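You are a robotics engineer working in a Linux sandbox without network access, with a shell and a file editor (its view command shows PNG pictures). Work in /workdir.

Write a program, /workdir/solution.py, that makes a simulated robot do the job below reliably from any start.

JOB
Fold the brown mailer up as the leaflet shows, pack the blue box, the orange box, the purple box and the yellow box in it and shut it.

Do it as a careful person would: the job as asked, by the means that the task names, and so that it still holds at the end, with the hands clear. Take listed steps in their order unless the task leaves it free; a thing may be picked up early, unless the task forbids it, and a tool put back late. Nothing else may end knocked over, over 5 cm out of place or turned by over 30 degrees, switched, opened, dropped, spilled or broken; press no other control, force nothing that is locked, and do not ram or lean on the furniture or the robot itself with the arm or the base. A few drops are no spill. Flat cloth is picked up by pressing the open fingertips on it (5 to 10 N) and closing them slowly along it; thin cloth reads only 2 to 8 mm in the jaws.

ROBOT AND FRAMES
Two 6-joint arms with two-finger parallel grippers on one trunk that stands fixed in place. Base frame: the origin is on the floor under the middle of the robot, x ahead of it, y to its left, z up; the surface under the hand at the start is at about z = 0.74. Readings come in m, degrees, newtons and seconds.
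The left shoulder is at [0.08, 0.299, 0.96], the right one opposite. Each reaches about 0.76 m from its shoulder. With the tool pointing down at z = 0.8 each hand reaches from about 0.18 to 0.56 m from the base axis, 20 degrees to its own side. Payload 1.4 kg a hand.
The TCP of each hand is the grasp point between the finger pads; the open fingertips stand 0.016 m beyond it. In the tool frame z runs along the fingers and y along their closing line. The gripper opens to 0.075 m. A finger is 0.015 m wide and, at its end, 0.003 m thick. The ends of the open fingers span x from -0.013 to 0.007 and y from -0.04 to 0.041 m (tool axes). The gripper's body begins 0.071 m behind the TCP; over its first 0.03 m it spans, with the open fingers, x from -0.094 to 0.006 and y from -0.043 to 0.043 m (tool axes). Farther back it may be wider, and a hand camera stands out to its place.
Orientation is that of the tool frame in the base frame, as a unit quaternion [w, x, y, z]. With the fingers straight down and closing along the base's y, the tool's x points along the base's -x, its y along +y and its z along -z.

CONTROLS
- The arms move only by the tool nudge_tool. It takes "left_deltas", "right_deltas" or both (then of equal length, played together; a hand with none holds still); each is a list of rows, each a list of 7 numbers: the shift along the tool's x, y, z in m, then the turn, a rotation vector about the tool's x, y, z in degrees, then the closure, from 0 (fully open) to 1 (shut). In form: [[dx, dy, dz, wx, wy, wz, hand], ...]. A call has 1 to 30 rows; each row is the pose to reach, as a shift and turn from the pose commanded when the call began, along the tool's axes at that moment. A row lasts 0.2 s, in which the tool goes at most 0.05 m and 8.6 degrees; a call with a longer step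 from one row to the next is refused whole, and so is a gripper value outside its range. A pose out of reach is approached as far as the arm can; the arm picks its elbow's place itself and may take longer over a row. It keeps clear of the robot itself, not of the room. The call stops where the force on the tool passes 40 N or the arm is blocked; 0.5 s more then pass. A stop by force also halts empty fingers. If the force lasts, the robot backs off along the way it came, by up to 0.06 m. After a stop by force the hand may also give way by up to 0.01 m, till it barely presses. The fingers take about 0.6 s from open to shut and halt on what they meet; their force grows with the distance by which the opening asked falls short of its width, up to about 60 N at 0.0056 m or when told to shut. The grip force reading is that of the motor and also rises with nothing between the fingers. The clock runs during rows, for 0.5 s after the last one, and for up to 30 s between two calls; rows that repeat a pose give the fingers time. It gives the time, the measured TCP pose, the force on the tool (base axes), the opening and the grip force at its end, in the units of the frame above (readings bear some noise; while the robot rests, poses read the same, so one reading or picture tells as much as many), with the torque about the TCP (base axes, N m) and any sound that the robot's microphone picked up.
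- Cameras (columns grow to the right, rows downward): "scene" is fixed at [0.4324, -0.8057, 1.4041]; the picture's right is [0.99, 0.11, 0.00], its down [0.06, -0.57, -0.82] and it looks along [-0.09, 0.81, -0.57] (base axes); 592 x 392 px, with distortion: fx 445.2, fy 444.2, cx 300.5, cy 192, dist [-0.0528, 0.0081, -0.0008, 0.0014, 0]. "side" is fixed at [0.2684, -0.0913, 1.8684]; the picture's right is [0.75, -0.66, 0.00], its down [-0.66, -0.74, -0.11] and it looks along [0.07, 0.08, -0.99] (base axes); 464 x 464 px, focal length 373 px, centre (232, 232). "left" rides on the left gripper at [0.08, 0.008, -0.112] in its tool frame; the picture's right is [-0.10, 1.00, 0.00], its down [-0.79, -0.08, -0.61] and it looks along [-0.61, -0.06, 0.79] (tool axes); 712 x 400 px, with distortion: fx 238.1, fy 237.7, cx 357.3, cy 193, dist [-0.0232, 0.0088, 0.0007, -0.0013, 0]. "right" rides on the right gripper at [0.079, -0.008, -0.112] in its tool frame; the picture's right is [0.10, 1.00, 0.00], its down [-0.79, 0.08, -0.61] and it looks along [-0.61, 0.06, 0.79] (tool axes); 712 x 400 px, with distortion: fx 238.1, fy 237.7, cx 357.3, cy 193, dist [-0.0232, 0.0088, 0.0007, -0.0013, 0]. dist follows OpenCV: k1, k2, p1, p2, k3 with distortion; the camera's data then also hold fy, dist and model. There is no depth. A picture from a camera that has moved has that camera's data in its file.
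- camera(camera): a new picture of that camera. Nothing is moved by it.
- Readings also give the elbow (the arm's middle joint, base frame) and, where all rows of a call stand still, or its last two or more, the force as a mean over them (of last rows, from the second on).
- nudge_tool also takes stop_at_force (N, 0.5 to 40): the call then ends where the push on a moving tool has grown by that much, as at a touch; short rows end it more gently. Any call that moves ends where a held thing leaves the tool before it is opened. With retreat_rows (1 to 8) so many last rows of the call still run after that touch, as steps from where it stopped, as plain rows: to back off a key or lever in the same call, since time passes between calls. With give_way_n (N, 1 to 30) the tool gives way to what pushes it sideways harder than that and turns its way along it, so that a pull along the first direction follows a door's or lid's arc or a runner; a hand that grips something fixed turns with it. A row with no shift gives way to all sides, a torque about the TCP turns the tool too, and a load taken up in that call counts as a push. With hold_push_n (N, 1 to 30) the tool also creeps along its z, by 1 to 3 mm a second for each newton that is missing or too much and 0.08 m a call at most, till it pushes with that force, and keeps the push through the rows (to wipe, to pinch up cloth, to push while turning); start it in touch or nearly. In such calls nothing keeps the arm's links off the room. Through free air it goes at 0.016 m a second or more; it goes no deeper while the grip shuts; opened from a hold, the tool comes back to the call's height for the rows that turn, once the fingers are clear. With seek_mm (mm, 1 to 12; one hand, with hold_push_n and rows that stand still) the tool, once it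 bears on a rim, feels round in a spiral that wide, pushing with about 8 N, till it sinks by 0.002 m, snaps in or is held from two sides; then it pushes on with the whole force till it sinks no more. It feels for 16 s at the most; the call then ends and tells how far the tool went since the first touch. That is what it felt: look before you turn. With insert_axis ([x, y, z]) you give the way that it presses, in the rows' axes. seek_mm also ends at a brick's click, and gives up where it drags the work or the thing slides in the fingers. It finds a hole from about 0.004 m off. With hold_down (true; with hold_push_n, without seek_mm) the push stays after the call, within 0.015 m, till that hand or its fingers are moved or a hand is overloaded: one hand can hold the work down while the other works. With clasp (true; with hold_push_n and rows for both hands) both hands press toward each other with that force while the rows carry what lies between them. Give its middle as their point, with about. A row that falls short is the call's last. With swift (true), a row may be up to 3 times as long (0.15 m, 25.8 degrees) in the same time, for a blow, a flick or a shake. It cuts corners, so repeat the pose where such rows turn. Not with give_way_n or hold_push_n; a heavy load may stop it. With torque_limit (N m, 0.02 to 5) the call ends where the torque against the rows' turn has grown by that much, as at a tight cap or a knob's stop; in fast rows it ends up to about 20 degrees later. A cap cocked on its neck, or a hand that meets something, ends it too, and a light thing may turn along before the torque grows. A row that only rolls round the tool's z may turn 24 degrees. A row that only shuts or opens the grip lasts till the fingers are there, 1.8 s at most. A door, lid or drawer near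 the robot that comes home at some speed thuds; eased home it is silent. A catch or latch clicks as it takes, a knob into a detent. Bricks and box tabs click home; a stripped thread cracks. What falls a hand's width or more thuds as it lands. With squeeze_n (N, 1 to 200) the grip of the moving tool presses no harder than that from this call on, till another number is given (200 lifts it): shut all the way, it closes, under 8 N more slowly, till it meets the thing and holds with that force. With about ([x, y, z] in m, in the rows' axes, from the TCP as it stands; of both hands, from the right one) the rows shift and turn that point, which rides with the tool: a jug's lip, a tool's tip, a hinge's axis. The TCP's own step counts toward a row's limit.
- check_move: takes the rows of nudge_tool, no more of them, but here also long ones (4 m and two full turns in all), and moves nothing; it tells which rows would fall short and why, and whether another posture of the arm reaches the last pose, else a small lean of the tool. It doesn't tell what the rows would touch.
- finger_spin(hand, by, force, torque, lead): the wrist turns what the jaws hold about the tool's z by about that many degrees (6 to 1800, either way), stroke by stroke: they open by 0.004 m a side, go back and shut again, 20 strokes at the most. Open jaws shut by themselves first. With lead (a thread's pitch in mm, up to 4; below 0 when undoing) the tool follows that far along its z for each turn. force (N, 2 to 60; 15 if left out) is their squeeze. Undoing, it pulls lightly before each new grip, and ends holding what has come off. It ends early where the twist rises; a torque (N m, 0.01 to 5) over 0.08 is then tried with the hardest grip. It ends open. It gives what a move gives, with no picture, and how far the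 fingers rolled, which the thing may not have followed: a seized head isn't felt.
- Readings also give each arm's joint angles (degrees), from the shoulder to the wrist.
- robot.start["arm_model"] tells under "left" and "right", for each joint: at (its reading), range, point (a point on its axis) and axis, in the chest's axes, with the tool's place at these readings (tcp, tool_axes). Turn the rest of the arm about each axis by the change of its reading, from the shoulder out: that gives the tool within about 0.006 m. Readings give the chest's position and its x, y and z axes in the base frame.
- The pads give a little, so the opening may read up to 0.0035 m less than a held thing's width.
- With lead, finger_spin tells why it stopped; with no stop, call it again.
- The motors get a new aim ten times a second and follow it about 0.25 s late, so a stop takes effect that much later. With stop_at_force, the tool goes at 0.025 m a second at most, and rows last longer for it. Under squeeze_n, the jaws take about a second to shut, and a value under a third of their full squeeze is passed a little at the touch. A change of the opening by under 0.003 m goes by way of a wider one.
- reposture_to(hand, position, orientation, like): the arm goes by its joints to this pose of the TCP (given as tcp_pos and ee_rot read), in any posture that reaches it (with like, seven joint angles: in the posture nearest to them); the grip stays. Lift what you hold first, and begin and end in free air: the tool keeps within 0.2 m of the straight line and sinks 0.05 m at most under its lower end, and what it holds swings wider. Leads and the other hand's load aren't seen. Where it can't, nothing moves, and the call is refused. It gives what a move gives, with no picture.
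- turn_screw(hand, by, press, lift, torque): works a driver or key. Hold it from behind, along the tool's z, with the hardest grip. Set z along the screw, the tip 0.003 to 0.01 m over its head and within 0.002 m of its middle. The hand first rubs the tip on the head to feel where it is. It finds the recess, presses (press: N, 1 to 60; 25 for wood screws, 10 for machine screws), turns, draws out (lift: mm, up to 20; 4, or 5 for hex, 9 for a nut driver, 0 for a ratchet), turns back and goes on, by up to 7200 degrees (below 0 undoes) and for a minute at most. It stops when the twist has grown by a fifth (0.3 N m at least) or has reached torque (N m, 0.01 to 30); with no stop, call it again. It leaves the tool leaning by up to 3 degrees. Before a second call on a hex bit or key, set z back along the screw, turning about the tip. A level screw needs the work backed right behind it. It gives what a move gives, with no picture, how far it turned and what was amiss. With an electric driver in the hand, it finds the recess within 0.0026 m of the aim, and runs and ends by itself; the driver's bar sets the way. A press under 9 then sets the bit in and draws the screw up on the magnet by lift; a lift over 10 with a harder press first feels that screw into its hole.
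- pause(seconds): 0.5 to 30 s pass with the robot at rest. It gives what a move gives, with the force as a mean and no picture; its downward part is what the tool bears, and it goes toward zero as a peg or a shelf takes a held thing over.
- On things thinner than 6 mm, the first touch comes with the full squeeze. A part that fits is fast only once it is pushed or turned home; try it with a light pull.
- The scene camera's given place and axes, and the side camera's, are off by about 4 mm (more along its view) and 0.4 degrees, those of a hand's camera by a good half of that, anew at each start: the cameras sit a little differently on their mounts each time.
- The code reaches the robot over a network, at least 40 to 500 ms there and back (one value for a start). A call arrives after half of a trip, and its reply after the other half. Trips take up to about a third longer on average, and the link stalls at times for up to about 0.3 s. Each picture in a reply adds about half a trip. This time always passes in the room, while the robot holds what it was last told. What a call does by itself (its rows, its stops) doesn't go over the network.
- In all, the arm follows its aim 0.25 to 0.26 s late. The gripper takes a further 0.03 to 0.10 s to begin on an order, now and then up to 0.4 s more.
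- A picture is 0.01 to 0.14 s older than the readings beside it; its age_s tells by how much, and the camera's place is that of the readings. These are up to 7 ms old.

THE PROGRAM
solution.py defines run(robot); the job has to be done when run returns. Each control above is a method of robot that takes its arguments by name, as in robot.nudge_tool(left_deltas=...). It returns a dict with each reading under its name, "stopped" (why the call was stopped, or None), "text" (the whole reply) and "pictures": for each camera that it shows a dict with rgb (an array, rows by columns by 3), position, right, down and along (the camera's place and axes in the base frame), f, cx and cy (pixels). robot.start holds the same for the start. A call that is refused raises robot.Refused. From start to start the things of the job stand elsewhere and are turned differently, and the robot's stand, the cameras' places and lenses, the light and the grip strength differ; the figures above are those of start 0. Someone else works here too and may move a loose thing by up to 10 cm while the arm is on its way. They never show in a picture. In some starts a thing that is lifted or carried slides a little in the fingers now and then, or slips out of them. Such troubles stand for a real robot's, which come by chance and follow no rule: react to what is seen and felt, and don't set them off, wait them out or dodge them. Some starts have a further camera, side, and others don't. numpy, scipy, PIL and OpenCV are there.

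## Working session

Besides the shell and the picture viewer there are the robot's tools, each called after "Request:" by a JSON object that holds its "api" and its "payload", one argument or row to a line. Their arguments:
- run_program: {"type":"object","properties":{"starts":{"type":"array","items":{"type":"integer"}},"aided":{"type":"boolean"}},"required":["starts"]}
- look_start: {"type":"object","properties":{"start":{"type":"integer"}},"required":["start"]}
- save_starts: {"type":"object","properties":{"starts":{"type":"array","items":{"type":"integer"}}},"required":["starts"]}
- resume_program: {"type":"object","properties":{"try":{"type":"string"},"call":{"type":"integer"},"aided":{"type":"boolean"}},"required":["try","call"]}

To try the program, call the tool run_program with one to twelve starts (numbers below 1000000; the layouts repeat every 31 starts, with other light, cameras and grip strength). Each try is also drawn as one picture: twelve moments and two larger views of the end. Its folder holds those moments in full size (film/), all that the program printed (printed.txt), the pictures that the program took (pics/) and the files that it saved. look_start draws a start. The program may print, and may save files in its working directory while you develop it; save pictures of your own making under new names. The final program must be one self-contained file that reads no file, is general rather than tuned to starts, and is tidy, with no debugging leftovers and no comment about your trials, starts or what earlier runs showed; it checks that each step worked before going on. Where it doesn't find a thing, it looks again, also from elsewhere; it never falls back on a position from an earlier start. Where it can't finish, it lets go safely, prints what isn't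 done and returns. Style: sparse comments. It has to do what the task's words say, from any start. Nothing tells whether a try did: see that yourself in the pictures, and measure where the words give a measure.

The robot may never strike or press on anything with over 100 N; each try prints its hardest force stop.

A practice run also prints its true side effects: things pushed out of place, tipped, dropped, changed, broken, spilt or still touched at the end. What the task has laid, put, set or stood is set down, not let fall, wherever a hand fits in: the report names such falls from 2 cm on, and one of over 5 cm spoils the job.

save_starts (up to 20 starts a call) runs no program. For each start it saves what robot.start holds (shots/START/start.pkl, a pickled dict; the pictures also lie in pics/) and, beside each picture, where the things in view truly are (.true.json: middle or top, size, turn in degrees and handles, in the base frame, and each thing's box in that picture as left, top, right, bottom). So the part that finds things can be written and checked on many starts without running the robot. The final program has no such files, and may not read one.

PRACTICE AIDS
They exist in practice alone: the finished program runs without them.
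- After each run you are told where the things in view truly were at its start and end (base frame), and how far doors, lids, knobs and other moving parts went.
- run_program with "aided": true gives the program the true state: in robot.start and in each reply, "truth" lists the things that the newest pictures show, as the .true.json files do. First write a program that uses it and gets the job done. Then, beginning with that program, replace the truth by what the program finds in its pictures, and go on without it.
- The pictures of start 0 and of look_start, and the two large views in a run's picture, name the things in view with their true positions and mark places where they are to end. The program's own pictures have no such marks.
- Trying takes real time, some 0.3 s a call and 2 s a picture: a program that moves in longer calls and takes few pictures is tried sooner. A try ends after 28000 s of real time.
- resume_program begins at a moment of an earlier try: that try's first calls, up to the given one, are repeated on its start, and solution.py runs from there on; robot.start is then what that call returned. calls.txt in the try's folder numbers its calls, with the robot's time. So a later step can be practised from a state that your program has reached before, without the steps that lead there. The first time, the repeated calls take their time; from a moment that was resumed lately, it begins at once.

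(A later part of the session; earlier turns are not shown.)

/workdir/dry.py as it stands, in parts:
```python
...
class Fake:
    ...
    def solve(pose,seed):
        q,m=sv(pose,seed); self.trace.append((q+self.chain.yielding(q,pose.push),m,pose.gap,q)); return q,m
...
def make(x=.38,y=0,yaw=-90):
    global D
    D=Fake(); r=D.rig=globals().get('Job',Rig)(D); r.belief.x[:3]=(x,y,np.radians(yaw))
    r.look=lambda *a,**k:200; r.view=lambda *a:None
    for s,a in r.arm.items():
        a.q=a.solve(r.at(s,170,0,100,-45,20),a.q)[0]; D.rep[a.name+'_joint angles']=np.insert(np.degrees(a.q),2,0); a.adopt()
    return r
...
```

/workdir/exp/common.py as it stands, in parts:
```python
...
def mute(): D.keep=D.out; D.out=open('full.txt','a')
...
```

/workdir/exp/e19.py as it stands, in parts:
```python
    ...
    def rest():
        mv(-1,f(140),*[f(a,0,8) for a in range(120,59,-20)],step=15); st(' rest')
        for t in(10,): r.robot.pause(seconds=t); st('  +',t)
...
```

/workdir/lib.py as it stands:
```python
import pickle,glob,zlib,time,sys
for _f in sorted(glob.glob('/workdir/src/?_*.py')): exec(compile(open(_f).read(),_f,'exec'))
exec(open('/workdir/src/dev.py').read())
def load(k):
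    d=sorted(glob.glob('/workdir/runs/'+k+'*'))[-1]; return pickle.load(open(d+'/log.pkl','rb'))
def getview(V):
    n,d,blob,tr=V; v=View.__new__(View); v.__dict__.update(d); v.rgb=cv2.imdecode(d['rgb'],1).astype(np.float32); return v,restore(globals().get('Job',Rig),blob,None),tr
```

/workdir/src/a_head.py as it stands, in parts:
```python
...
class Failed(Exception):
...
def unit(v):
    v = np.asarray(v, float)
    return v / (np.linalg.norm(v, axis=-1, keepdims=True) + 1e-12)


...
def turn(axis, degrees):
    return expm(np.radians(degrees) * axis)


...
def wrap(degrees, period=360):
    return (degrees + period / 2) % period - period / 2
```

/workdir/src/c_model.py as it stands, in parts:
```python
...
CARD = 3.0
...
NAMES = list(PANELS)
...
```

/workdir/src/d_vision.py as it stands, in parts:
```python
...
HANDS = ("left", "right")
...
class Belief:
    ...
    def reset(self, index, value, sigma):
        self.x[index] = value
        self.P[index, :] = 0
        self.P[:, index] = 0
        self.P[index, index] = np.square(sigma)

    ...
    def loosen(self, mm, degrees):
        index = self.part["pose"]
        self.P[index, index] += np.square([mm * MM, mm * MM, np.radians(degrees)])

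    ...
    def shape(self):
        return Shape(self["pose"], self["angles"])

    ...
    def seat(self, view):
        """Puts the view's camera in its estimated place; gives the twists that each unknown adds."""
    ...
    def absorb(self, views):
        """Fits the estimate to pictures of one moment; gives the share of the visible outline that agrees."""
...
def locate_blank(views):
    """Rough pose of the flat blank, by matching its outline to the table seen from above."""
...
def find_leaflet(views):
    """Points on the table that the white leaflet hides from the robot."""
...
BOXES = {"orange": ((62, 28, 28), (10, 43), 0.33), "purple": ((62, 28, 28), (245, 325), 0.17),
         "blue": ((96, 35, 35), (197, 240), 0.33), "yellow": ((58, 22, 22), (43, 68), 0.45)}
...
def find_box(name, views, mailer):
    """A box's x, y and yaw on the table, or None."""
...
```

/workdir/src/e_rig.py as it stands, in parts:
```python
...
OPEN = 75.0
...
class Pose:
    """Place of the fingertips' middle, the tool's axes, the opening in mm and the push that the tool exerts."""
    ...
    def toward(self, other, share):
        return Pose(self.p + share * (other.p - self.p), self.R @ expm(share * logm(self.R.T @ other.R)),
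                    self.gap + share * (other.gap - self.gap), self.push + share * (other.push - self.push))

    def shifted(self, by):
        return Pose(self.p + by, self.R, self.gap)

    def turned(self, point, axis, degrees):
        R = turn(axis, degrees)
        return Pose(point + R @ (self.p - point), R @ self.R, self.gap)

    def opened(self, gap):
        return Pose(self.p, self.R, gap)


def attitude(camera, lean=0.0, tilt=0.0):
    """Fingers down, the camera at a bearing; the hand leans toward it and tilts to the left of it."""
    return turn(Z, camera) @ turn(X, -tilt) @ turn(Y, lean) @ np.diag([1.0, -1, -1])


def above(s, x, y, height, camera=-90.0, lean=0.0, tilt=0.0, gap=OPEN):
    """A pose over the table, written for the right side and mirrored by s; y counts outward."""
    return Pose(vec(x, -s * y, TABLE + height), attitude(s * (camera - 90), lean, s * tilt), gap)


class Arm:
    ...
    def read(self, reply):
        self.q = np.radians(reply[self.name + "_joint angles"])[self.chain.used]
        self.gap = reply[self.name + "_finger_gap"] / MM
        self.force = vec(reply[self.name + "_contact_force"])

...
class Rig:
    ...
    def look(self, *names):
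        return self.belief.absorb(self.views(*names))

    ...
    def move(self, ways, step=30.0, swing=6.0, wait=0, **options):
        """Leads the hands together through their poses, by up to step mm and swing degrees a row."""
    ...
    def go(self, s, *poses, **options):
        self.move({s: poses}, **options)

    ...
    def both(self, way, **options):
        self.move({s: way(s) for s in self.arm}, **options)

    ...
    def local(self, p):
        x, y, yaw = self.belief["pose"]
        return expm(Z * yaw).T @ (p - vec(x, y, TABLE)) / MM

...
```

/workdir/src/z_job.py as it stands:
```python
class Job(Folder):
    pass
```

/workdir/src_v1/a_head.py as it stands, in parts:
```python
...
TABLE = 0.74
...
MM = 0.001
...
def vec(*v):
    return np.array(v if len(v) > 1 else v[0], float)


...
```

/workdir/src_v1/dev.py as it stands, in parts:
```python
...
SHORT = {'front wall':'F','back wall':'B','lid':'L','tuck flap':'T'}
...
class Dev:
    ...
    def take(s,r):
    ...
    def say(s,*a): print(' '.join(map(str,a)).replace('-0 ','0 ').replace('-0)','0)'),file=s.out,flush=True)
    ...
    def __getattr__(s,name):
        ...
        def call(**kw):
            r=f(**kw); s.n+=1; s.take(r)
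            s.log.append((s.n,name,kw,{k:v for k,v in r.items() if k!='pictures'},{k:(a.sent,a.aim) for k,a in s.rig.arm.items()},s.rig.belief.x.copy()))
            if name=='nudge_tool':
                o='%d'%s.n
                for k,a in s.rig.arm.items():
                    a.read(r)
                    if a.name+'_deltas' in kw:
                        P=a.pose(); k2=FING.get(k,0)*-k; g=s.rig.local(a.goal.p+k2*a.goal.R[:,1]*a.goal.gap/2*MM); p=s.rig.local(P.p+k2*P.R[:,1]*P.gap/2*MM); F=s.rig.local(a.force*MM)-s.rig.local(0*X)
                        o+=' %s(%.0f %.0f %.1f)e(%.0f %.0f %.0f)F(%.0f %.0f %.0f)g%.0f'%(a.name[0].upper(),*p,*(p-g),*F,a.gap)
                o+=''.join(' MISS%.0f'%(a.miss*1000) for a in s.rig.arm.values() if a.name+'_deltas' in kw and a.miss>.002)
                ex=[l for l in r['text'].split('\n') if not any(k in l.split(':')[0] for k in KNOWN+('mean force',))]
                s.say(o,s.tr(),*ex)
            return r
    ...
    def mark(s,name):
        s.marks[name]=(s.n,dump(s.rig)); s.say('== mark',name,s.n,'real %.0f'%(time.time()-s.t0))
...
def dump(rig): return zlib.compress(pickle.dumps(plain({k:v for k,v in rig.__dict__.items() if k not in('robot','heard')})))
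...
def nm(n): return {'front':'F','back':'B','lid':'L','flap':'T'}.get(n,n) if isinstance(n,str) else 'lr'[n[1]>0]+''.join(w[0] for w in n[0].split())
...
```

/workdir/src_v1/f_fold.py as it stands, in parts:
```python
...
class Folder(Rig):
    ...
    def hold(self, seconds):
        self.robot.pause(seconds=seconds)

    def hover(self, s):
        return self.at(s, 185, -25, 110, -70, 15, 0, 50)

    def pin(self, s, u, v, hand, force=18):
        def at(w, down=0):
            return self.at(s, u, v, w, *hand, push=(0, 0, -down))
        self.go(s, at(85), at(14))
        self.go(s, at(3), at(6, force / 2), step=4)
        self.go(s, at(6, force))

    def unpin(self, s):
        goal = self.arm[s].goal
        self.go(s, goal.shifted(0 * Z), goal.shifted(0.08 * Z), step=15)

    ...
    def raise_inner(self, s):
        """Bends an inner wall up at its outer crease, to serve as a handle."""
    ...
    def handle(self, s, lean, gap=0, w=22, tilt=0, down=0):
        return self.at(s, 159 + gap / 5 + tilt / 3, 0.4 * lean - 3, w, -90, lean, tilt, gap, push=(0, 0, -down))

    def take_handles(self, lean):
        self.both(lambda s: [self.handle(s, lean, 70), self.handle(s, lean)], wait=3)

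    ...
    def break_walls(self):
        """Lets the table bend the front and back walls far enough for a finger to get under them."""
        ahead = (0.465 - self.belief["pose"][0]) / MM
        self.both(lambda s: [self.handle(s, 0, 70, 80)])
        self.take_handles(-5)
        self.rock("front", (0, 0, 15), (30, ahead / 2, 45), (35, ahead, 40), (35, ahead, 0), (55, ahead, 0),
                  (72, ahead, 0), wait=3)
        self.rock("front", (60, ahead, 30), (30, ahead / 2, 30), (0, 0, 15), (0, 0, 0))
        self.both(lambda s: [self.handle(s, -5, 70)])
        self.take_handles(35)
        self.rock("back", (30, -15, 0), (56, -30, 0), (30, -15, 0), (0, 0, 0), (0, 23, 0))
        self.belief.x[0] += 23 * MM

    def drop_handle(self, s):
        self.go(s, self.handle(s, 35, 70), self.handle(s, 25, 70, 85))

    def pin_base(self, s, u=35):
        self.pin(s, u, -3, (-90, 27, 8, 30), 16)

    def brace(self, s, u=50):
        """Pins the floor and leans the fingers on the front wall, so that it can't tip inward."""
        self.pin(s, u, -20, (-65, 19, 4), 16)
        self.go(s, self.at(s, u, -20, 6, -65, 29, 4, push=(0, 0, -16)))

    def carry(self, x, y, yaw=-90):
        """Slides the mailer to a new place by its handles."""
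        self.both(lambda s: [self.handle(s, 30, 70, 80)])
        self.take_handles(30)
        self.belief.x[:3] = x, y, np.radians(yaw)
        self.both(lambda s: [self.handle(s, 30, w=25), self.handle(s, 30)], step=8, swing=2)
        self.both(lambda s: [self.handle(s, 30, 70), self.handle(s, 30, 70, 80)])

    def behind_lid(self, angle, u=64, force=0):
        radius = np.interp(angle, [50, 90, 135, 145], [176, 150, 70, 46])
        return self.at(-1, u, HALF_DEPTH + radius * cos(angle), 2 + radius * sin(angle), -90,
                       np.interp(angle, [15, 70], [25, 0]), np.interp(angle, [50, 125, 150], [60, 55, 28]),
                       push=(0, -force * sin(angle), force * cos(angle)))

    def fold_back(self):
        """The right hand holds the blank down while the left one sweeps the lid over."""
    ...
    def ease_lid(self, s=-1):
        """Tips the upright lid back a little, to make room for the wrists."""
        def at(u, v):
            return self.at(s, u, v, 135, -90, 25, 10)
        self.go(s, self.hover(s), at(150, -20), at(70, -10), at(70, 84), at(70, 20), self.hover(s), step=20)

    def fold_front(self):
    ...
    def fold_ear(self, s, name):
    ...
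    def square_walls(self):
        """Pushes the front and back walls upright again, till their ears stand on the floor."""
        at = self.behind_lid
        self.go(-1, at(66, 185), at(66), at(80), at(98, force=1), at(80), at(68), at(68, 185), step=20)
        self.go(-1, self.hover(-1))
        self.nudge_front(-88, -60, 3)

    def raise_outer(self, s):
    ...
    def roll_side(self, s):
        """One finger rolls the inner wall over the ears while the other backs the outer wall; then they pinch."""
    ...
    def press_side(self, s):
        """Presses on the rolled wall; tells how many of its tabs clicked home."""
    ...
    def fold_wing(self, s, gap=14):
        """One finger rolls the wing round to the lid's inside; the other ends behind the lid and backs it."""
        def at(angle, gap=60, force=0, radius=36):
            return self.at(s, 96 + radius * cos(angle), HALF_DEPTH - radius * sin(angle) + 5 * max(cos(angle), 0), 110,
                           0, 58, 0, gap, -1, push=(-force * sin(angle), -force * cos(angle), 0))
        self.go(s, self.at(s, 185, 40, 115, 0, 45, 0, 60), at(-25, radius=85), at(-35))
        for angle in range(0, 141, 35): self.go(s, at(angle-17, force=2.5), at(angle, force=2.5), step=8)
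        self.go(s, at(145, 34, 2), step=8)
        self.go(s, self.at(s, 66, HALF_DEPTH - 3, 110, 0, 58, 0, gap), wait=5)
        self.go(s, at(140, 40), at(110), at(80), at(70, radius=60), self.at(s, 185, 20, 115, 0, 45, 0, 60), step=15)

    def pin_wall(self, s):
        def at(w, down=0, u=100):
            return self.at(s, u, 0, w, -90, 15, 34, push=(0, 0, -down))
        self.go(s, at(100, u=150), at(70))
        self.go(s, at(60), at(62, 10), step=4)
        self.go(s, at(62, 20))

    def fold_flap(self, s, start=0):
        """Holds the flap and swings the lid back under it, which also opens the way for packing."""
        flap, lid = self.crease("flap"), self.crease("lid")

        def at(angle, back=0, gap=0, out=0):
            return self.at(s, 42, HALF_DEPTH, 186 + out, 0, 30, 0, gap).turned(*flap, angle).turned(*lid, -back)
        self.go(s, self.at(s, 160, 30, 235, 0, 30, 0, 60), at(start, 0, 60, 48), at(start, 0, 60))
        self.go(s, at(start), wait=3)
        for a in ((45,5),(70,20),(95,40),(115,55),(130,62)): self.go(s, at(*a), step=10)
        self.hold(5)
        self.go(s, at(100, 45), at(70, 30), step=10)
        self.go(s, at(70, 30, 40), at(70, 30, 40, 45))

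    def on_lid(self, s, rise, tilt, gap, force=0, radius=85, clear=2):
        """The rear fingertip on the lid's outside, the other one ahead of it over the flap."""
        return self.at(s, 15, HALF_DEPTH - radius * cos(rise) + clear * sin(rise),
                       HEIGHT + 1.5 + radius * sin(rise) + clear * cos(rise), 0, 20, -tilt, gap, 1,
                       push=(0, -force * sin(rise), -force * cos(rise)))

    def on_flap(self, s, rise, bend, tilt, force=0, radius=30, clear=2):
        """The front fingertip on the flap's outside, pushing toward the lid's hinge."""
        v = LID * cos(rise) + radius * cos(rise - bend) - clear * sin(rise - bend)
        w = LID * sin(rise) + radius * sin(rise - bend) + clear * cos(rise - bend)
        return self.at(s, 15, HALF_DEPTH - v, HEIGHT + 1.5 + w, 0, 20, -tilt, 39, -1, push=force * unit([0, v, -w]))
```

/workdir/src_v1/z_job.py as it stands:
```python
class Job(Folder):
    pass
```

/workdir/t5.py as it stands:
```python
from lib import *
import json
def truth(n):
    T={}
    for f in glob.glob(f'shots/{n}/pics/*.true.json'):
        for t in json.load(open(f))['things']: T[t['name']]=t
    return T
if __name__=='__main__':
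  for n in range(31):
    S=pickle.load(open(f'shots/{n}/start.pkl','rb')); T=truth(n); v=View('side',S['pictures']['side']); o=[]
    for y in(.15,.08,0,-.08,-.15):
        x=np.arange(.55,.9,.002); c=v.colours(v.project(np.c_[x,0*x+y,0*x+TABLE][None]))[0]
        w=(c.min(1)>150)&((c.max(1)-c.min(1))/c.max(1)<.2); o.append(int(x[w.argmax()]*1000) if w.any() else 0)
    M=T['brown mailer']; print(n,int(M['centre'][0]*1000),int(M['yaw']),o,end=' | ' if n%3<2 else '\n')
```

```bash
cd /workdir && cat > src/g_carry.py <<'E'


# ---------------------------------------------------------------- handling the boxes

CHEST = vec(-0.08, -0.44, 0.80), vec(0.168, 0.44, 0.85)
GRIP_DEPTH = 14 * MM
SQUEEZE = 35


def hand_points(pose):
    """Points on the fingers, the rail that they run on, the camera and the wrist."""
    fingers = [(x, k * (pose.gap / 2 + back), -d) for d in (0, 12, 24, 36, 60) for k in (-1, 1)
               for x in (7, 0, -8 - 0.66 * d) for back in (0, 3 + 0.28 * d)]
    rail = [(x, y, z) for x in (-94, -44, 6) for y in (-43, 0, 43) for z in (-87, -101)]
    camera = [(x, y, z) for x in (50, 100) for y in (-20, 20) for z in (-115, -141)]
    wrist = [(x, y, -215) for x in (-78, -10) for y in (-34, 34)]
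    return vec(fingers + rail + camera + wrist) * MM @ pose.R.T + pose.p


def distance(points, low, high):
    return np.linalg.norm(np.maximum(0, np.maximum(low - points, points - high)), axis=1).min()


def box_centre(name, place):
    return vec(place[0], place[1], TABLE + BOXES[name][0][2] / 2 * MM)


class Packer(Folder):
    def __init__(self, robot):
        super().__init__(robot)
        self.boxes = {}

    def feasible(self, s, *poses):
        """Whether the arm can go straight through these poses, clear of the table and its own chest."""
        arm, q = self.arm[s], self.arm[s].aim
        for pose in [poses[0]] + [a.toward(b, k / 4) for a, b in zip(poses, poses[1:]) for k in range(1, 5)]:
            points = hand_points(pose)
            if distance(points, *CHEST) < 0.033 or points[:, 2].min() < TABLE + min(0.001, pose.p[2] - TABLE - 0.007):
                return False
            q, miss = arm.solve(pose, q)
            if miss > 0.001:
                return False
        return True

    def clearance(self, points, skip=None):
        return min([distance((points - box_centre(name, place)) @ turn(Z, place[2]),
                             *np.outer([-0.5, 0.5], BOXES[name][0]) * MM)
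                    for name, place in self.boxes.items() if name != skip], default=1)

    def grasps(self, s, name):
        """Pairs of approach and grasp, the most upright first."""
        (length, width, height), place = BOXES[name][0], self.boxes[name]
        options = [(abs(lean) + 2 * abs(skew) + 2.5 * abs(tilt) + 35 * (way % 2) + 200 * abs(along), way, lean, skew,
                    tilt, along) for way in range(4) for lean in (0, 12, 24, 35, 45, -12, -24, -35)
                   for skew in (0, -12, 12, -24, 24) for tilt in (0, -10, 10, -20, 20) for along in (0, -0.25, 0.25)
                   if way % 2 == 0 or (length < OPEN - 10 and not (skew or along))]
        for _, way, lean, skew, tilt, along in sorted(options):
            R = attitude(place[2] + 90 * way + skew, lean, tilt)
            p = box_centre(name, place) + turn(Z, place[2]) @ vec(along * length * MM, 0, height / 2 * MM - GRIP_DEPTH)
            gap = OPEN if way % 2 else min(OPEN, width + 20 + 0.6 * abs(skew) + 0.4 * abs(tilt))
            grasp = Pose(p + R[:, 2] * [0.006, 0.006, 0], R, gap)
            approach = grasp.shifted(0.05 * Z - R[:, 2] * [0.03, 0.03, 0])
            if self.clearance(hand_points(grasp), name) > 0.004 and self.feasible(s, grasp, approach):
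                yield approach, grasp

    def settle(self, s, pose, **options):
        """Goes to a pose in free air and makes up for where the soft joints come to rest."""
        self.go(s, pose, **options)
        error = self.arm[s].pose().p - pose.p
        return np.clip(-error, -0.01, 0.01)

    def holds(self, s, name):
        return self.arm[s].gap > BOXES[name][0][1] - 6
E
cat > t7.py <<'E'
from dry import *
from t5 import truth
for n in range(31):
    T=truth(n); r=make(); r.boxes={k:vec(*T[k+' box']['centre'][:2],T[k+' box']['yaw']) for k in BOXES}
    for s in(-1,1): r.arm[s].aim=r.arm[s].solve(above(s,.36,.3,.1),r.arm[s].aim)[0]
    for k,b in r.boxes.items():
        s=1 if b[1]<0 else -1; t0=time.time(); g=next(r.grasps(s,k),None)
        if g is None: print(n,k,b*[1000,1000,1],'NONE %.1fs'%(time.time()-t0)); continue
        R=g[1].R; inc=np.degrees(np.arccos(-R[2,2])); sk=wrap(np.degrees(np.arctan2(R[1,1],R[0,1]))-b[2]-90,180)
        if inc>13 or abs(sk)>1: print(n,k,b*[1000,1000,1],'lean %.0f skew %.0f tilt %.0f %.1fs'%(-np.degrees(np.arcsin(R[2,0])),sk,np.degrees(np.arcsin(R[2,1])),time.time()-t0))
E
sed -i 's/class Job(Folder)/\n\nclass Job(Packer)/' src/z_job.py; python3 t7.py
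```

```text
2 orange [609. 283.  18.] lean 24 skew 0 tilt 0 0.1s
4 purple [ 204. -248.   33.] lean -24 skew 0 tilt 0 0.1s
5 orange [603. 184. -43.] lean 24 skew 0 tilt 0 0.1s
9 orange [639. 275. -24.] lean 24 skew -0 tilt 0 0.1s
14 blue [ 676.  428. -152.] lean 35 skew 0 tilt 0 0.1s
14 yellow [ 615. -133.    7.] lean 24 skew 0 tilt 0 0.1s
15 purple [609. -75. -32.] lean 35 skew 0 tilt 0 0.1s
16 orange [ 673.  110. -122.] lean 45 skew -90 tilt 0 1.3s
16 purple [ 667. -241. -167.] lean 35 skew 0 tilt 0 0.1s
19 orange [689. 128.  89.] lean 45 skew -90 tilt 0 1.4s
19 yellow [ 626. -313.  -39.] lean 24 skew 0 tilt 0 0.1s
20 purple [ 708. -268.  119.] lean 45 skew -90 tilt 0 1.2s
22 yellow [ 603. -243. -134.] lean 24 skew 0 tilt 0 0.0s
23 yellow [ 661. -149. -161.] lean 35 skew 0 tilt 0 0.1s
25 yellow [ 602. -182. -147.] lean 24 skew 0 tilt 0 0.0s
26 orange [ 626.  141. -135.] lean -24 skew 0 tilt 0 0.0s
```

```bash
cd /workdir && cat > ang.py <<'E'
from lib import *
def angles(L,upto):
    A={}
    for l in L[0]:
        if l[0]<=upto:
            for t in l[3].get('truth',[]):
                if 'now' in t: A[SHORT[t['name'][13:]]]=t['now']
    return A
if __name__=='__main__':
  for k in sys.argv[1:]:
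    L=load(k)
    for m,(n,_) in L[1].items():
        if m!='end': print(k,m,n,' '.join('%s%.0f'%kv for kv in sorted(angles(L,n).items()) if abs(kv[1])>1))
E
python3 ang.py 050 051 053 056 057 058 066; grep -h "carry\|raise_outer" runs/05[6-9]*/dev.txt runs/06[0-6]*/dev.txt | head -5; head -8 runs/056*/full.txt | cut -c1-150
```

```text
050 inners 73 li3 lt46 ri5 rt47
050 rocked 82 li9 lt54 ri10 rt62
050 back 96 B73 L3 lbe-1 li8 lt52 lw-19 rfe1 ri73 ro-3 rt2
051 rocked 89 B15 F33 li9 lt54 ri10 rt56
051 back 105 B99 F33 L2 lbe-44 li8 lt54 rbe-44 ri8 rt50
051 front 118 B98 F59 L2 lbe-44 li8 lt53 rbe-44 ri8 rt49
053 front 119 B85 F96 lfe-43 li8 lt54 rbe-44 rfe-43 ri8 rt50
053 ears1 136 B83 F96 lbe-44 lfe-43 li8 lt53 rbe81 rfe5 ri8 rt50
053 ears-1 153 B82 F96 lbe79 lfe5 li8 lt51 rbe81 rfe4 ri8 rt50
053 square 162 B92 F96 L1 T-1 lbe79 lfe5 li8 lt51 rbe81 rfe4 ri8 rt50
053 rolled 181 B90 F81 T-1 lbe79 lfe3 li10 lt69 rbe81 rfe4 ri8 rt50
056 moved 128 B85 F96 lfe-43 li9 lt54 rbe-44 rfe-43 ri10 rt56
056 ears1 163 B84 F81 lbe-44 lfe-42 li9 lt54 rbe85 rfe88 ri10 rt56
056 ears-1 199 B87 F75 lbe89 lfe83 li8 lt54 lw29 rbe85 rfe88 ri10 rt55
056 square 209 B92 F75 L1 lbe89 lfe83 li8 lt54 lw29 rbe84 rfe88 ri9 rt55
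056 rolled 228 B82 F76 L1 lbe89 lfe79 lt81 lw50 rbe84 rfe88 ri9 rt55
057 square 169 B92 F92 L1 lbe87 lfe-41 li9 lt54 rbe83 rfe91 ri10 rt56
058 square 193 B92 F92 L1 T-1 lbe87 lfe88 li8 lt54 rbe83 rfe91 ri9 rt55
066 outer 240 B90 F91 lbe90 lfe90 li99 lo90 lt80 rbe86 rfe91 ri2 ro46 rt37
carry 0.395 -0.02 M(3 12 1 y-3) BL84 F96 lfe-43 li9 lt54 rfe-43 ri10 rt56
120 R(50 23 83.9)e(0 0 -2)F(0 -1 -2)g0 M(0 6 1 y-5) B85 BL84 F96 lfe-43 li8 rbe-44 rfe-43
121 L(-173 8 78.2)e(0 -1 -2)F(-1 -1 1)g70 R(172 7 78.2)e(-1 -2 -2)F(-2 2 -1)g70 lt53 ri8 rt50
122 L(-161 4 23.1)e(-2 -5 1)F(-3 -4 3)g2 R(163 15 25.4)e(4 6 3)F(3 0 1)g2 M(-2 10 2 y-3) li15 lt76 ri13 ro2 rt75
123 L(-157 7 23.8)e(2 -2 2)F(1 0 5)g2 R(167 18 25.4)e(8 9 3)F(2 3 2)g2 M(3 13 2 y-3) tilt1 rt76
124 L(-173 8 78.7)e(0 -1 -1)F(0 0 -2)g69 R(172 10 78.1)e(-1 1 -2)F(0 -1 -3)g70 li9 lt54 ri10 rt56
   pic#0 left 
   pic#1 right 
   pic#2 scene 
```

```bash
cd /workdir && python3 - <<'E'
s=open('src/f_fold.py').read()
a=s.index("    def carry"); b=s.index("    def behind_lid")
s=s[:a]+'''    def carry(self, x):
        """Lifts the mailer by its handles and sets it down square, x ahead of the robot."""
        self.both(lambda s: [self.handle(s, 30, 70, 80)])
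        self.take_handles(30)
        held = {s: arm.pose().opened(0) for s, arm in self.arm.items()}
        origin, skew = vec(*self.belief["pose"][:2], 0), self.skew()
        moved = {s: pose.turned(origin, Z, -skew).shifted(x * X - origin) for s, pose in held.items()}
        self.both(lambda s: [held[s].shifted(0.012 * Z), moved[s].shifted(0.012 * Z), moved[s]], step=6, swing=2)
        self.belief.x[:3] = x, 0, -np.pi / 2
        self.both(lambda s: [self.handle(s, 30, 70), self.handle(s, 30, 70, 80)])

    def skew(self):
        return wrap(np.degrees(self.belief["pose"][2]) + 90)

'''+s[b:]
s=s.replace(''', (0, 0, 0), (0, 23, 0))
        self.belief.x[0] += 23 * MM''',''', (0, 0, 0))''')
s=s.replace('''        for angle in range(0, 141, 35): self.go(s, at(angle-17, force=2.5), at(angle, force=2.5), step=8)
        self.go(s, at(145, 34, 2), step=8)''','''        self.go(s, *[at(angle, force=2.5) for angle in range(-20, 141, 20)], at(145, 34, 2), step=8)''')
s=s.replace("        for a in ((45,5),(70,20),(95,40),(115,55),(130,62)): self.go(s, at(*a), step=10)","        self.go(s, at(22, 2), at(45, 5), at(70, 20), at(95, 40), at(115, 55), at(132, 62), step=10)")
s=s.replace('''    def pin_wall''','''    def pin_floor(self, s):
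        self.pin(s, 35, -8, (-90, 30, 6, 30), 17)

    def pin_wall''')
s+='''
    def lower_lid(self, s):
        def at(rise, force=0, radius=88, clear=2):
            return self.on_lid(s, rise, np.interp(rise, [55, 116], [0, 18]), OPEN, force, radius, clear)
        rise = self.lid_rise()
        self.go(s, self.at(s, 160, 30, 220, 0, 25, 0, OPEN), at(rise, clear=35).shifted(0.07 * Z), at(rise, 0, 95, 35))
        self.go(s, at(100, 0, 90, 16), at(85, 1, 90, 8), *[at(rise, 1.5) for rise in (70, 55, 40, 25)], step=10)
        self.go(s, at(40), at(55), at(65), at(65).shifted(0.04 * Z), step=12)

    def lid_rise(self):
        return 180 - self.belief.angle("back") - self.belief.angle("lid")

    def tuck_flap(self, s):
        self.go(s, self.on_flap(s, 68, 70, 0).shifted(0.03 * Z), self.on_flap(s, 68, 70, 0))
        self.go(s, *[self.on_flap(s, *stage) for stage in (
            (55, 70, 0), (44, 72, 6, 1), (38, 85, 12, 2), (35, 100, 18, 3.5), (34, 115, 23, 4.2), (27, 115, 30, 4.2),
            (19, 114, 37, 4.2))], step=4, swing=3)

    def press_lid(self, s):
        def at(rise, tilt, gap, force):
            return self.on_lid(s, rise, tilt, gap, force, 78)
        self.go(s, at(18, 28, 55, 2), at(16, 0, 55, 2), at(10, 0, 55, 4), at(4, 0, 55, 5), at(2, 0, 55, 7),
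                step=5, swing=4)
        self.hold(8)
        self.go(s, at(2, 0, OPEN, 0), at(2, 0, OPEN, 0).shifted(0.09 * Z), step=10)
'''
s=s.replace("push=force * unit([0, v, -w]))","\n                       push=force * unit([0, v, -w]) - min(force, 1.5) * Z)").replace(", \n",",\n")
open('src/f_fold.py','w').write(s)

s=open('src/g_carry.py').read()
s+='''
    def spot(self, names, views):
        """Updates the places of the boxes that these pictures show; gives the names of the others."""
        found = {name: find_box(name, views, self.belief.shape()) for name in names}
        self.boxes.update({name: place for name, place in found.items() if place is not None})
        return [name for name in names if found[name] is None]

    def search(self, name):
        for stand in SURVEY:
            self.both(lambda s: [above(s, *stand)])
            if not self.spot([name], self.views(-1, 1, *self.fixed)):
                return
        raise Failed(f"the {name} box is nowhere to be seen")

    def aside(self, s):
        return above(s, 0.37, 0.34, 0.13)

    def pick(self, name):
        """Grips a box where a last look shows it; gives the side of the hand."""
        for _ in range(6):
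            before = self.boxes[name]
            s = 1 if before[1] < 0 else -1
            self.go(s, self.aside(s))
            approach, grasp = next(self.grasps(s, name), (None, None))
            if grasp:
                self.go(s, approach)
            if not grasp or self.spot([name], self.views(s)):
                self.search(name)
                continue
            shift = box_centre(name, self.boxes[name]) - box_centre(name, before)
            twist = wrap(self.boxes[name][2] - before[2], 180)
            if np.linalg.norm(shift) > 0.015 or abs(twist) > 12:
                continue
            grasp = grasp.turned(box_centre(name, before), Z, twist).shifted(shift)
            grasp = grasp.shifted(self.settle(s, grasp.shifted(0.03 * Z), step=10))
            self.go(s, grasp.shifted(0.028 * Z), grasp, step=8)
            self.go(s, grasp.opened(0), wait=4, squeeze_n=SQUEEZE)
            if self.holds(s, name):
                return s
            self.go(s, grasp, grasp, approach, squeeze_n=200)
        raise Failed(f"the {name} box could not be gripped")

    def set_down(self, s, pose, play):
        pose = pose.shifted(self.settle(s, pose.shifted(0.012 * Z), step=10))
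        self.go(s, pose.shifted(-0.002 * Z), step=4)
        pose = pose.opened(min(OPEN, self.arm[s].gap + play))
        self.go(s, pose, wait=2, squeeze_n=200)
        self.go(s, pose.shifted(0.075 * Z), step=10)

    def park(self, name):
        """Sets a box down at the side, out of the way of the folding."""
        s = self.pick(name)
        held, centre = self.arm[s].pose().opened(0), box_centre(name, self.boxes[name])
        spots = [vec(x, -s * y, centre[2]) for x, y in PARKING]
        for spot in [spot for spot in spots if self.clearance(spot[None], name) > 0.058]:
            for yaw in (0, 180, 30, -30, 150, -150, 60, -60, 120, -120, 90, -90):
                down = held.turned(centre, Z, wrap(yaw - self.boxes[name][2])).shifted(spot - centre)
                way = [held.shifted(0.045 * Z), down.shifted(0.045 * Z)]
                if self.clearance(hand_points(down), name) > 0.015 and self.feasible(s, way[0].toward(way[1], 0.1),
                                                                                    way[1], down):
                    self.go(s, *way, step=18)
                    if self.holds(s, name):
                        self.set_down(s, down, 14)
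                        self.boxes[name] = vec(*spot[:2], yaw)
                    return self.go(s, self.aside(s), squeeze_n=200)
        raise Failed(f"there is no room to set the {name} box aside")

    def press_pose(self, s, points, twist):
        """The most upright way for a hand to press on the first point and follow it to the second."""
        for lean, tilt in ((0, 14), (12, 16), (24, 20), (34, 24), (40, 32), (-12, 16), (-24, 16)):
            poses = [Pose(point, turn(Z, k * twist / 2) @ attitude(180, lean, s * tilt))
                     for k, point in zip((-1, 1), points)]
            if self.feasible(s, poses[0].shifted(0.04 * Z), *poses):
                break
        return poses

    def drag(self, shift, twist, force=7):
        """Both hands press on the flat blank and slide and turn it about its middle."""
        middle = self.belief.shape().place(0, MIDDLE)
        ends = {s: self.press_pose(s, [middle + k * shift - turn(Z, (k - 0.5) * twist) @ Y * s * 0.088
                                       for k in (0, 1)], twist) for s in self.arm}

        def at(s, share, down=0, up=0.0, pull=0 * X):
            pose = ends[s][0].toward(ends[s][1], share)
            return Pose(pose.p + up * Z, pose.R, 0, np.r_[pull - down * Z, 0, 0, 0])
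        self.both(lambda s: [at(s, 0, 0, 0.06), at(s, 0, 0, 0.012)])
        self.both(lambda s: [at(s, 0), at(s, 0, force)], step=4)
        slip = {s: (arm.pose().p - at(s, 0).p) for s, arm in self.arm.items()}
        pull = {s: 0.4 * force * unit(b.p - a.p) * min(1, np.linalg.norm(b.p - a.p) / 0.01) for s, (a, b) in ends.items()}
        for share in (0.3, 0.6, 0.85, 1, 1):
            self.both(lambda s: [at(s, share, force, 0, pull[s])], step=7, swing=3)
            for s, arm in self.arm.items():
                lag = (at(s, share).p + slip[s] - arm.pose().p) * [1, 1, 0]
                pull[s] = np.clip(pull[s] + 130 * lag, -0.75 * force, 0.75 * force)
        reached = {s: arm.pose().opened(0) for s, arm in self.arm.items()}
        self.both(lambda s: [reached[s], reached[s].shifted(0.05 * Z)], step=10)
'''
s=s.replace("SQUEEZE = 35\n","""SQUEEZE = 35
MIDDLE = vec(0, 48, CARD) * MM
PARKING = [(0.365, 0.45), (0.485, 0.45), (0.40, 0.52), (0.50, 0.51), (0.31, 0.50)]
SURVEY = [(0.33, 0.42, 0.25, -90, 0), (0.40, 0.17, 0.27, -90, 15), (0.31, 0.27, 0.24, -90, -22)]
""")
open('src/g_carry.py','w').write(s)
E
cat > src/z_job.py <<'E'


# ---------------------------------------------------------------- the job

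CALIBRATION = [(0.37, 0.13, 0.12, -80, 0, 10), (0.41, 0.11, 0.08, 0, 25), (0.42, 0.11, 0.08, 45, 18, -18),
               (0.39, 0.09, 0.06, -80, 10, 42), (0.41, 0.13, 0.07, -45, 30)]


class Job(Packer):
    def find_blank(self, views):
        pose, score = locate_blank(views)
        self.belief.reset(self.belief.part["pose"], pose, [0.012, 0.012, 0.06])
        return self.belief.absorb(views)

    def follow_blank(self, views):
        """Fits the flat blank where it was; finds it anew if it has been moved."""
        x, P = self.belief.x.copy(), self.belief.P.copy()
        if self.belief.absorb(views) < 0.45:
            self.belief.x, self.belief.P = x, P
            self.find_blank(views + self.views(*[name for name in self.fixed if name not in [v.name for v in views]]))

    def survey(self):
        """Finds everything; the blank's outline, seen from many postures, also calibrates arms and cameras."""
        seen = []
        for stand in SURVEY + CALIBRATION:
            self.both(lambda s: [above(s, *stand, gap=OPEN * (stand in SURVEY))])
            views = self.views(-1, 1) + ([] if seen else self.views(*self.fixed))
            (self.follow_blank if seen else self.find_blank)(views)
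            seen += views
        for view in seen:
            self.belief.seat(view)
        self.leaflet = find_leaflet([view for view in seen if view.name in HANDS])
        for name in self.spot(BOXES, seen[:2 * len(SURVEY) + len(self.fixed)]):
            self.search(name)

    def make_room(self):
        for name in sorted(BOXES, key=lambda name: -abs(self.boxes[name][1])):
            for _ in range(4):
                if abs(self.boxes[name][1]) > 0.42 and 0.3 < self.boxes[name][0] < 0.51:
                    break
                self.both(lambda s: [self.aside(s)])
                self.park(name)

    def square_blank(self):
        """Slides the blank in front of the robot, lid away, short of the leaflet."""
        far = min(self.leaflet[abs(self.leaflet[:, 1]) < 0.09, 0], default=1)
        goal = vec(np.clip(far - 0.282, 0.362, 0.385) + MIDDLE[1], 0, 0)
        for _ in range(12):
            self.both(lambda s: [above(s, 0.37, 0.2, 0.15, -75, 5)])
            self.find_blank(self.views(-1, 1, *self.fixed))
            shift = (goal - self.belief.shape().place(0, MIDDLE)) * [1, 1, 0]
            if abs(shift[0]) < 0.007 and abs(shift[1]) < 0.02 and abs(self.skew()) < 3:
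                return
            if abs(self.skew()) > 45:
                shift[0] += min(0, far - 0.25 - goal[0])
            self.drag(shift / max(1, np.linalg.norm(shift) / 0.13), -np.clip(self.skew(), -42, 42))
        raise Failed("the blank would not slide into place")

    def observe(self, *free, **angles):
        """Takes a new look at the mailer with the fixed cameras and from these hands."""
        self.move({s: [self.hover(s)] for s in free})
        self.belief.loosen(8, 3)
        return self.look(*free, *self.fixed)

    def expect(self, spread, angles):
        for name, angle in angles.items():
            self.belief.expect(name, angle, spread)

    def make_handles(self):
        for s in (1, -1):
            self.raise_inner(s)
            self.expect(8, {("top", s): 47})
            self.expect(2, {("inner", s): 4})
            self.observe(-1, 1)

    def raise_walls(self):
        self.break_walls()
        self.drop_handle(1)
        self.pin_base(1)
        self.drop_handle(-1)
        self.expect(5, {"front": 33, "back": 15, ("top", 1): 56, ("top", -1): 56})
        self.expect(2, {("inner", 1): 9, ("inner", -1): 9})
        self.observe(-1)
        self.fold_back()
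        self.ease_lid()
        self.expect(5, {"back": 84, ("back ear", 1): -44, ("back ear", -1): -44, ("top", 1): 50})
        self.expect(2, {"lid": 0})
        self.unpin(1)
        self.observe(-1, 1)
        self.carry(0.418)
        self.observe(-1, 1)
        self.fold_front()
        self.unpin(1)
        self.expect(5, {"front": 96, "back": 84, ("front ear", 1): -43, ("front ear", -1): -43})
        self.observe(-1, 1)

    def fold_ears(self):
        self.carry(0.402)
        for s in (1, -1):
            self.observe(-1, 1)
            self.brace(-s)
            for name in ("back ear", "front ear"):
                self.fold_ear(s, name)
                self.expect(5, {(name, s): 86})
            self.unpin(-s)
            self.expect(5, {"front": 84, "back": 85})
        self.observe(-1, 1)
        self.pin_base(1)
        self.square_walls()
        self.unpin(1)
        self.expect(3, {"front": 92, "back": 92})
        self.observe(-1, 1)

    def roll_sides(self):
        for s in (-1, 1):
            self.pin_base(-s, 40)
            self.raise_outer(s)
            self.heard = ""
            self.roll_side(s)
            if self.heard.count("click") < 2:
                self.press_side(s)
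            self.unpin(-s)
            self.expect(1, {("outer", s): 89.6, ("top", s): 82, ("inner", s): 98,
                            ("front ear", s): 90, ("back ear", s): 90})
            self.expect(2, {"front": 91, "back": 90})
            self.observe(-1, 1)
            if "click" not in self.heard:
                raise Failed("a side wall did not click home")

    def fold_lid(self):
        for s in (1, -1):
            self.pin_floor(-s)
            self.fold_wing(s)
            self.unpin(-s)
            self.expect(5, {("wing", s): 90})
            self.expect(3, {"lid": 0})
            self.observe(-1, 1)
        self.pin_wall(1)
        self.fold_flap(-1)
        self.unpin(1)
        self.expect(6, {"lid": -20, "flap": 68})
        self.expect(3, {"back": 84})
        self.observe(-1, 1)

    def shut(self):
        self.pin_wall(1)
        self.lower_lid(-1)
        self.tuck_flap(-1)
        self.press_lid(-1)
        self.unpin(1)
        self.expect(3, {"lid": 90, "back": 90, "flap": 89})
        self.observe(-1, 1)
E
cat >> src/dev.py <<'E'
KN={}
def known():
    for k,v in D.A.items(): KN[k]=v
def instrument(*names):
    def wrapm(n):
        f=getattr(Job,n)
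        def g(self,*a,**k):
            out=D.out; D.out=D.full; print('--',n,*a,file=D.full)
            try: res=f(self,*a,**k)
            finally:
                D.out=out; ch={k:v for k,v in sorted(KN.items()) if abs(v-LASTA.get(k,0))>2 and k!='BL'}; LASTA.update(ch)
                if n!='observe': D.say(D.n,n,*[x*1000 if isinstance(x,np.ndarray) else '%.0f'%x if isinstance(x,float) else x for x in a],merr(self),' '.join('%s%.0f'%kv for kv in ch.items()))
            if n=='observe': D.say('  obs#%d %.2f'%(len(D.views)-1,res or 0),merr(self),' '.join('%s%+.0f'%(nm(p),self.belief.angle(p)-KN.get(nm(p),0)) for p in NAMES[1:] if abs(self.belief.angle(p)-KN.get(nm(p),0))>5)); D.marks[str(D.n)]=(D.n,dump(self))
            return res
        setattr(Job,n,g)
    D.full=open('full.txt','a'); globals()['LASTA']={}
    for n in names: wrapm(n)
def merr(r):
    t=D.T.get('brown mailer')
    return 'M(%.0f %.0f %.0f)'%(*r.local(vec(t['centre']))[:2],wrap(t['yaw']-np.degrees(r.belief['pose'][2]))) if t else ''
def berr(r):
    return ' '.join('%s(%.0f %.0f %.0f)'%(k[0],*(b[:2]-D.T[k+' box']['centre'][:2])*1000,wrap(b[2]-D.T[k+' box']['yaw'],180)) for k,b in r.boxes.items() if k+' box' in D.T)
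E
python3 - <<'E'
s=open('/workdir/src/dev.py').read()
s=s.replace("s.n+=1; s.take(r)\n","s.n+=1; s.take(r); known()\n")
open('/workdir/src/dev.py','w').write(s)
E
cat > exp/j1.py <<'E'
def body(r):
    instrument('survey','park','drag','raise_inner','observe')
    r.survey(); D.say(berr(r),'far',min(r.leaflet[abs(r.leaflet[:,1])<.09,0],default=1)); D.mark('survey')
    r.make_room(); D.say(berr(r)); D.mark('room')
    mute(); r.square_blank(); D.out=D.keep; D.say(r.belief['pose']*[1000,1000,57.3],merr(r),berr(r)); D.mark('square')
E
cat > t8.py <<'E'
from dry import *
import dry
from t5 import truth
for n in map(int,sys.argv[1:]):
    T=truth(n); M=T['brown mailer']; print('layout',n)
    D=dry.D=Fake(n); r=D.rig=Job(D); r.belief.x[:3]=(*M['centre'][:2],np.radians(M['yaw']))
    r.boxes={k:vec(*T[k+' box']['centre'][:2],T[k+' box']['yaw']) for k in BOXES}
    r.views=lambda *a:[]; r.spot=lambda *a:[]; r.holds=lambda *a:True; r.find_blank=r.follow_blank=lambda *a:1
    def drag(sh,tw):
        m=r.belief.shape().place(0,MIDDLE); Job.drag(r,sh,tw); r.belief.x[2]+=np.radians(tw); r.belief.x[:2]+=(m+sh-r.belief.shape().place(0,MIDDLE))[:2]
    r.drag=drag
    try: r.survey(); r.make_room(); r.square_blank()
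    except Failed as e: print(e)
E
time python3 t8.py $(seq 0 30) 2>&1 | awk '/^layout/{printf "\n%s: ",$2;next}{printf "%s; ",$0}' | cut -c1-330
```

```text
0: 3 survey:26 left MISS 13 q[ 5. 13. 90. 86. 88.  5.] right MISS 13 q[ 5. 13. 90. 86. 88.  5.]; 4 survey:26 left MISS 7 q[ 7. 18. 87. 86. 86.  6.] right MISS 7 q[ 7. 18. 87. 86. 86.  6.]; 
1: 3 survey:26 left MISS 13 q[ 5. 13. 90. 86. 88.  5.] right MISS 13 q[ 5. 13. 90. 86. 88.  5.]; 4 survey:26 left MISS 7 q[ 7. 18. 87. 86. 86.  6.] right MISS 7 q[ 7. 18. 87. 86. 86.  6.]; 
2: 1 survey:26 left LIMIT; 3 survey:26 left MISS 13 q[ 5. 13. 90. 86. 88.  5.] right MISS 13 q[ 5. 13. 90. 86. 88.  5.]; 4 survey:26 left MISS 7 q[ 7. 18. 87. 86. 86.  6.] right MISS 7 q[ 7. 18. 87. 86. 86.  6.]; 
3: 3 survey:26 left MISS 13 q[ 5. 13. 90. 86. 88.  5.] right MISS 13 q[ 5. 13. 90. 86. 88.  5.]; 4 survey:26 left MISS 7 q[ 7. 18. 87. 86. 86.  6.] right MISS 7 q[ 7. 18. 87. 86. 86.  6.]; 
4: 3 survey:26 left MISS 13 q[ 5. 13. 90. 86. 88.  5.] right MISS 13 q[ 5. 13. 90. 86. 88.  5.]; 4 survey:26 left MISS 7 q[ 7. 18. 87. 86. 86.  6.] right MISS 7 q[ 7. 18. 87. 86. 86.  6.]; 35 pick:102 chest 35; 36 settle:71 chest 26; 37 pick:112 chest 27; 43 set_down:124 right LIMIT; 
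5: 3 survey:26 left MISS 13 q[ 5. 13. 90. 86. 88.  5.] right MISS 13 q[ 5. 13. 90. 86. 88.  5.]; 4 survey:26 left MISS 7 q[ 7. 18. 87. 86. 86.  6.] right MISS 7 q[ 7. 18. 87. 86. 86.  6.]; 
6: 3 survey:26 left MISS 13 q[ 5. 13. 90. 86. 88.  5.] right MISS 13 q[ 5. 13. 90. 86. 88.  5.]; 4 survey:26 left MISS 7 q[ 7. 18. 87. 86. 86.  6.] right MISS 7 q[ 7. 18. 87. 86. 86.  6.]; 
7: 3 survey:26 left MISS 13 q[ 5. 13. 90. 86. 88.  5.] right MISS 13 q[ 5. 13. 90. 86. 88.  5.]; 4 survey:26 left MISS 7 q[ 7. 18. 87. 86. 86.  6.] right MISS 7 q[ 7. 18. 87. 86. 86.  6.]; 
8: 3 survey:26 left MISS 13 q[ 5. 13. 90. 86. 88.  5.] right MISS 13 q[ 5. 13. 90. 86. 88.  5.]; 4 survey:26 left MISS 7 q[ 7. 18. 87. 86. 86.  6.] right MISS 7 q[ 7. 18. 87. 86. 86.  6.]; 31 set_down:124 left MISS 1 q[-13.  65.  37.  86.  98. -42.]; 52 drag:167 LEAD0.91; 
9: 3 survey:26 left MISS 13 q[ 5. 13. 90. 86. 88.  5.] right MISS 13 q[ 5. 13. 90. 86. 88.  5.]; 4 survey:26 left MISS 7 q[ 7. 18. 87. 86. 86.  6.] right MISS 7 q[ 7. 18. 87. 86. 86.  6.]; 
10: 3 survey:26 left MISS 13 q[ 5. 13. 90. 86. 88.  5.] right MISS 13 q[ 5. 13. 90. 86. 88.  5.]; 4 survey:26 left MISS 7 q[ 7. 18. 87. 86. 86.  6.] right MISS 7 q[ 7. 18. 87. 86. 86.  6.]; 
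11: 3 survey:26 left MISS 13 q[ 5. 13. 90. 86. 88.  5.] right MISS 13 q[ 5. 13. 90. 86. 88.  5.]; 4 survey:26 left MISS 7 q[ 7. 18. 87. 86. 86.  6.] right MISS 7 q[ 7. 18. 87. 86. 86.  6.]; 
12: 3 survey:26 left MISS 13 q[ 5. 13. 90. 86. 88.  5.] right MISS 13 q[ 5. 13. 90. 86. 88.  5.]; 4 survey:26 left MISS 7 q[ 7. 18. 87. 86. 86.  6.] right MISS 7 q[ 7. 18. 87. 86. 86.  6.]; 
13: 3 survey:26 left MISS 13 q[ 5. 13. 90. 86. 88.  5.] right MISS 13 q[ 5. 13. 90. 86. 88.  5.]; 4 survey:26 left MISS 7 q[ 7. 18. 87. 86. 86.  6.] right MISS 7 q[ 7. 18. 87. 86. 86.  6.]; 
14: 3 survey:26 left MISS 13 q[ 5. 13. 90. 86. 88.  5.] right MISS 13 q[ 5. 13. 90. 86. 88.  5.]; 4 survey:26 left MISS 7 q[ 7. 18. 87. 86. 86.  6.] right MISS 7 q[ 7. 18. 87. 86. 86.  6.]; 48 drag:167 LEAD0.78; 49 drag:167 LEAD0.81; 50 drag:167 LEAD0.85; 51 drag:167 LEAD0.87; 52 drag:167 LEAD0.87; 
15: 3 survey:26 left MISS 13 q[ 5. 13. 90. 86. 88.  5.] right MISS 13 q[ 5. 13. 90. 86. 88.  5.]; 4 survey:26 left MISS 7 q[ 7. 18. 87. 86. 86.  6.] right MISS 7 q[ 7. 18. 87. 86. 86.  6.]; 48 settle:71 right MISS 1 q[ 28.  74.  30.  54. 120.  54.]; 49 pick:112 right MISS 1 q[ 28.  74.  30.  54. 120.  54.]; 
16: 1 survey:26 right LIMIT; 3 survey:26 left MISS 13 q[ 5. 13. 90. 86. 88.  5.] right MISS 13 q[ 5. 13. 90. 86. 88.  5.]; 4 survey:26 left MISS 7 q[ 7. 18. 87. 86. 86.  6.] right MISS 7 q[ 7. 18. 87. 86. 86.  6.]; 
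17: 3 survey:26 left MISS 13 q[ 5. 13. 90. 86. 88.  5.] right MISS 13 q[ 5. 13. 90. 86. 88.  5.]; 4 survey:26 left MISS 7 q[ 7. 18. 87. 86. 86.  6.] right MISS 7 q[ 7. 18. 87. 86. 86.  6.]; 
18: 3 survey:26 left MISS 13 q[ 5. 13. 90. 86. 88.  5.] right MISS 13 q[ 5. 13. 90. 86. 88.  5.]; 4 survey:26 left MISS 7 q[ 7. 18. 87. 86. 86.  6.] right MISS 7 q[ 7. 18. 87. 86. 86.  6.]; 35 pick:102 chest 34; 36 settle:71 chest 28; 37 pick:112 chest 29; 
19: 3 survey:26 left MISS 13 q[ 5. 13. 90. 86. 88.  5.] right MISS 13 q[ 5. 13. 90. 86. 88.  5.]; 4 survey:26 left MISS 7 q[ 7. 18. 87. 86. 86.  6.] right MISS 7 q[ 7. 18. 87. 86. 86.  6.]; 
20: 3 survey:26 left MISS 13 q[ 5. 13. 90. 86. 88.  5.] right MISS 13 q[ 5. 13. 90. 86. 88.  5.]; 4 survey:26 left MISS 7 q[ 7. 18. 87. 86. 86.  6.] right MISS 7 q[ 7. 18. 87. 86. 86.  6.]; 
21: 3 survey:26 left MISS 13 q[ 4. 13. 90. 86. 88.  5.] right MISS 13 q[ 5. 13. 90. 86. 88.  5.]; 4 survey:26 left MISS 7 q[ 7. 18. 87. 86. 86.  6.] right MISS 7 q[ 7. 18. 87. 86. 86.  6.]; 
22: 3 survey:26 left MISS 13 q[ 5. 13. 90. 86. 88.  5.] right MISS 13 q[ 5. 13. 90. 86. 88.  5.]; 4 survey:26 left MISS 7 q[ 7. 18. 87. 86. 86.  6.] right MISS 7 q[ 7. 18. 87. 86. 86.  6.]; 
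23: 3 survey:26 left MISS 13 q[ 5. 13. 90. 86. 88.  5.] right MISS 13 q[ 5. 13. 90. 86. 88.  5.]; 4 survey:26 left MISS 7 q[ 7. 18. 87. 86. 86.  6.] right MISS 7 q[ 7. 18. 87. 86. 86.  6.]; 
24: 3 survey:26 left MISS 13 q[ 5. 13. 90. 86. 88.  5.] right MISS 13 q[ 5. 13. 90. 86. 88.  5.]; 4 survey:26 left MISS 7 q[ 7. 18. 87. 86. 86.  6.] right MISS 7 q[ 7. 18. 87. 86. 86.  6.]; 60 drag:167 LEAD0.82; 61 drag:167 LEAD0.82; 62 drag:167 LEAD0.82; 63 drag:167 LEAD0.82; 64 drag:167 LEAD0.81; 
25: 3 survey:26 left MISS 13 q[ 5. 13. 90. 86. 88.  5.] right MISS 13 q[ 5. 13. 90. 86. 88.  5.]; 4 survey:26 left MISS 7 q[ 7. 18. 87. 86. 86.  6.] right MISS 7 q[ 7. 18. 87. 86. 86.  6.]; 
26: 3 survey:26 left MISS 13 q[ 5. 13. 90. 86. 88.  5.] right MISS 13 q[ 5. 13. 90. 86. 88.  5.]; 4 survey:26 left MISS 7 q[ 7. 18. 87. 86. 86.  6.] right MISS 7 q[ 7. 18. 87. 86. 86.  6.]; 
27: 3 survey:26 left MISS 13 q[ 5. 13. 90. 86. 88.  5.] right MISS 13 q[ 5. 13. 90. 86. 88.  5.]; 4 survey:26 left MISS 7 q[ 7. 18. 87. 86. 86.  6.] right MISS 7 q[ 7. 18. 87. 86. 86.  6.]; 48 settle:71 right MISS 1 q[ 16.  72.  30.  65.  86. -21.]; 49 pick:112 right MISS 1 q[ 16.  72.  30.  65.  86. -21.]; 51 park:137 right MIS
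28: 3 survey:26 left MISS 13 q[ 5. 13. 90. 86. 88.  5.] right MISS 13 q[ 5. 13. 90. 86. 88.  5.]; 4 survey:26 left MISS 7 q[ 7. 18. 87. 86. 86.  6.] right MISS 7 q[ 7. 18. 87. 86. 86.  6.]; 
29: 3 survey:26 left MISS 13 q[ 5. 13. 90. 86. 88.  5.] right MISS 13 q[ 5. 13. 90. 86. 88.  5.]; 4 survey:26 left MISS 7 q[ 7. 18. 87. 86. 86.  6.] right MISS 7 q[ 7. 18. 87. 86. 86.  6.]; 64 drag:167 LEAD0.91; 
30: 1 survey:26 left LIMIT; 3 survey:26 left MISS 13 q[ 5. 13. 90. 86. 88.  5.] right MISS 13 q[ 5. 13. 90. 86. 88.  5.]; 4 survey:26 left MISS 7 q[ 7. 18. 87. 86. 86.  6.] right MISS 7 q[ 7. 18. 87. 86. 86.  6.]; 55 set_down:124 right LIMIT; 
real	1m44.599s
user	1m44.414s
sys	0m0.319s
```

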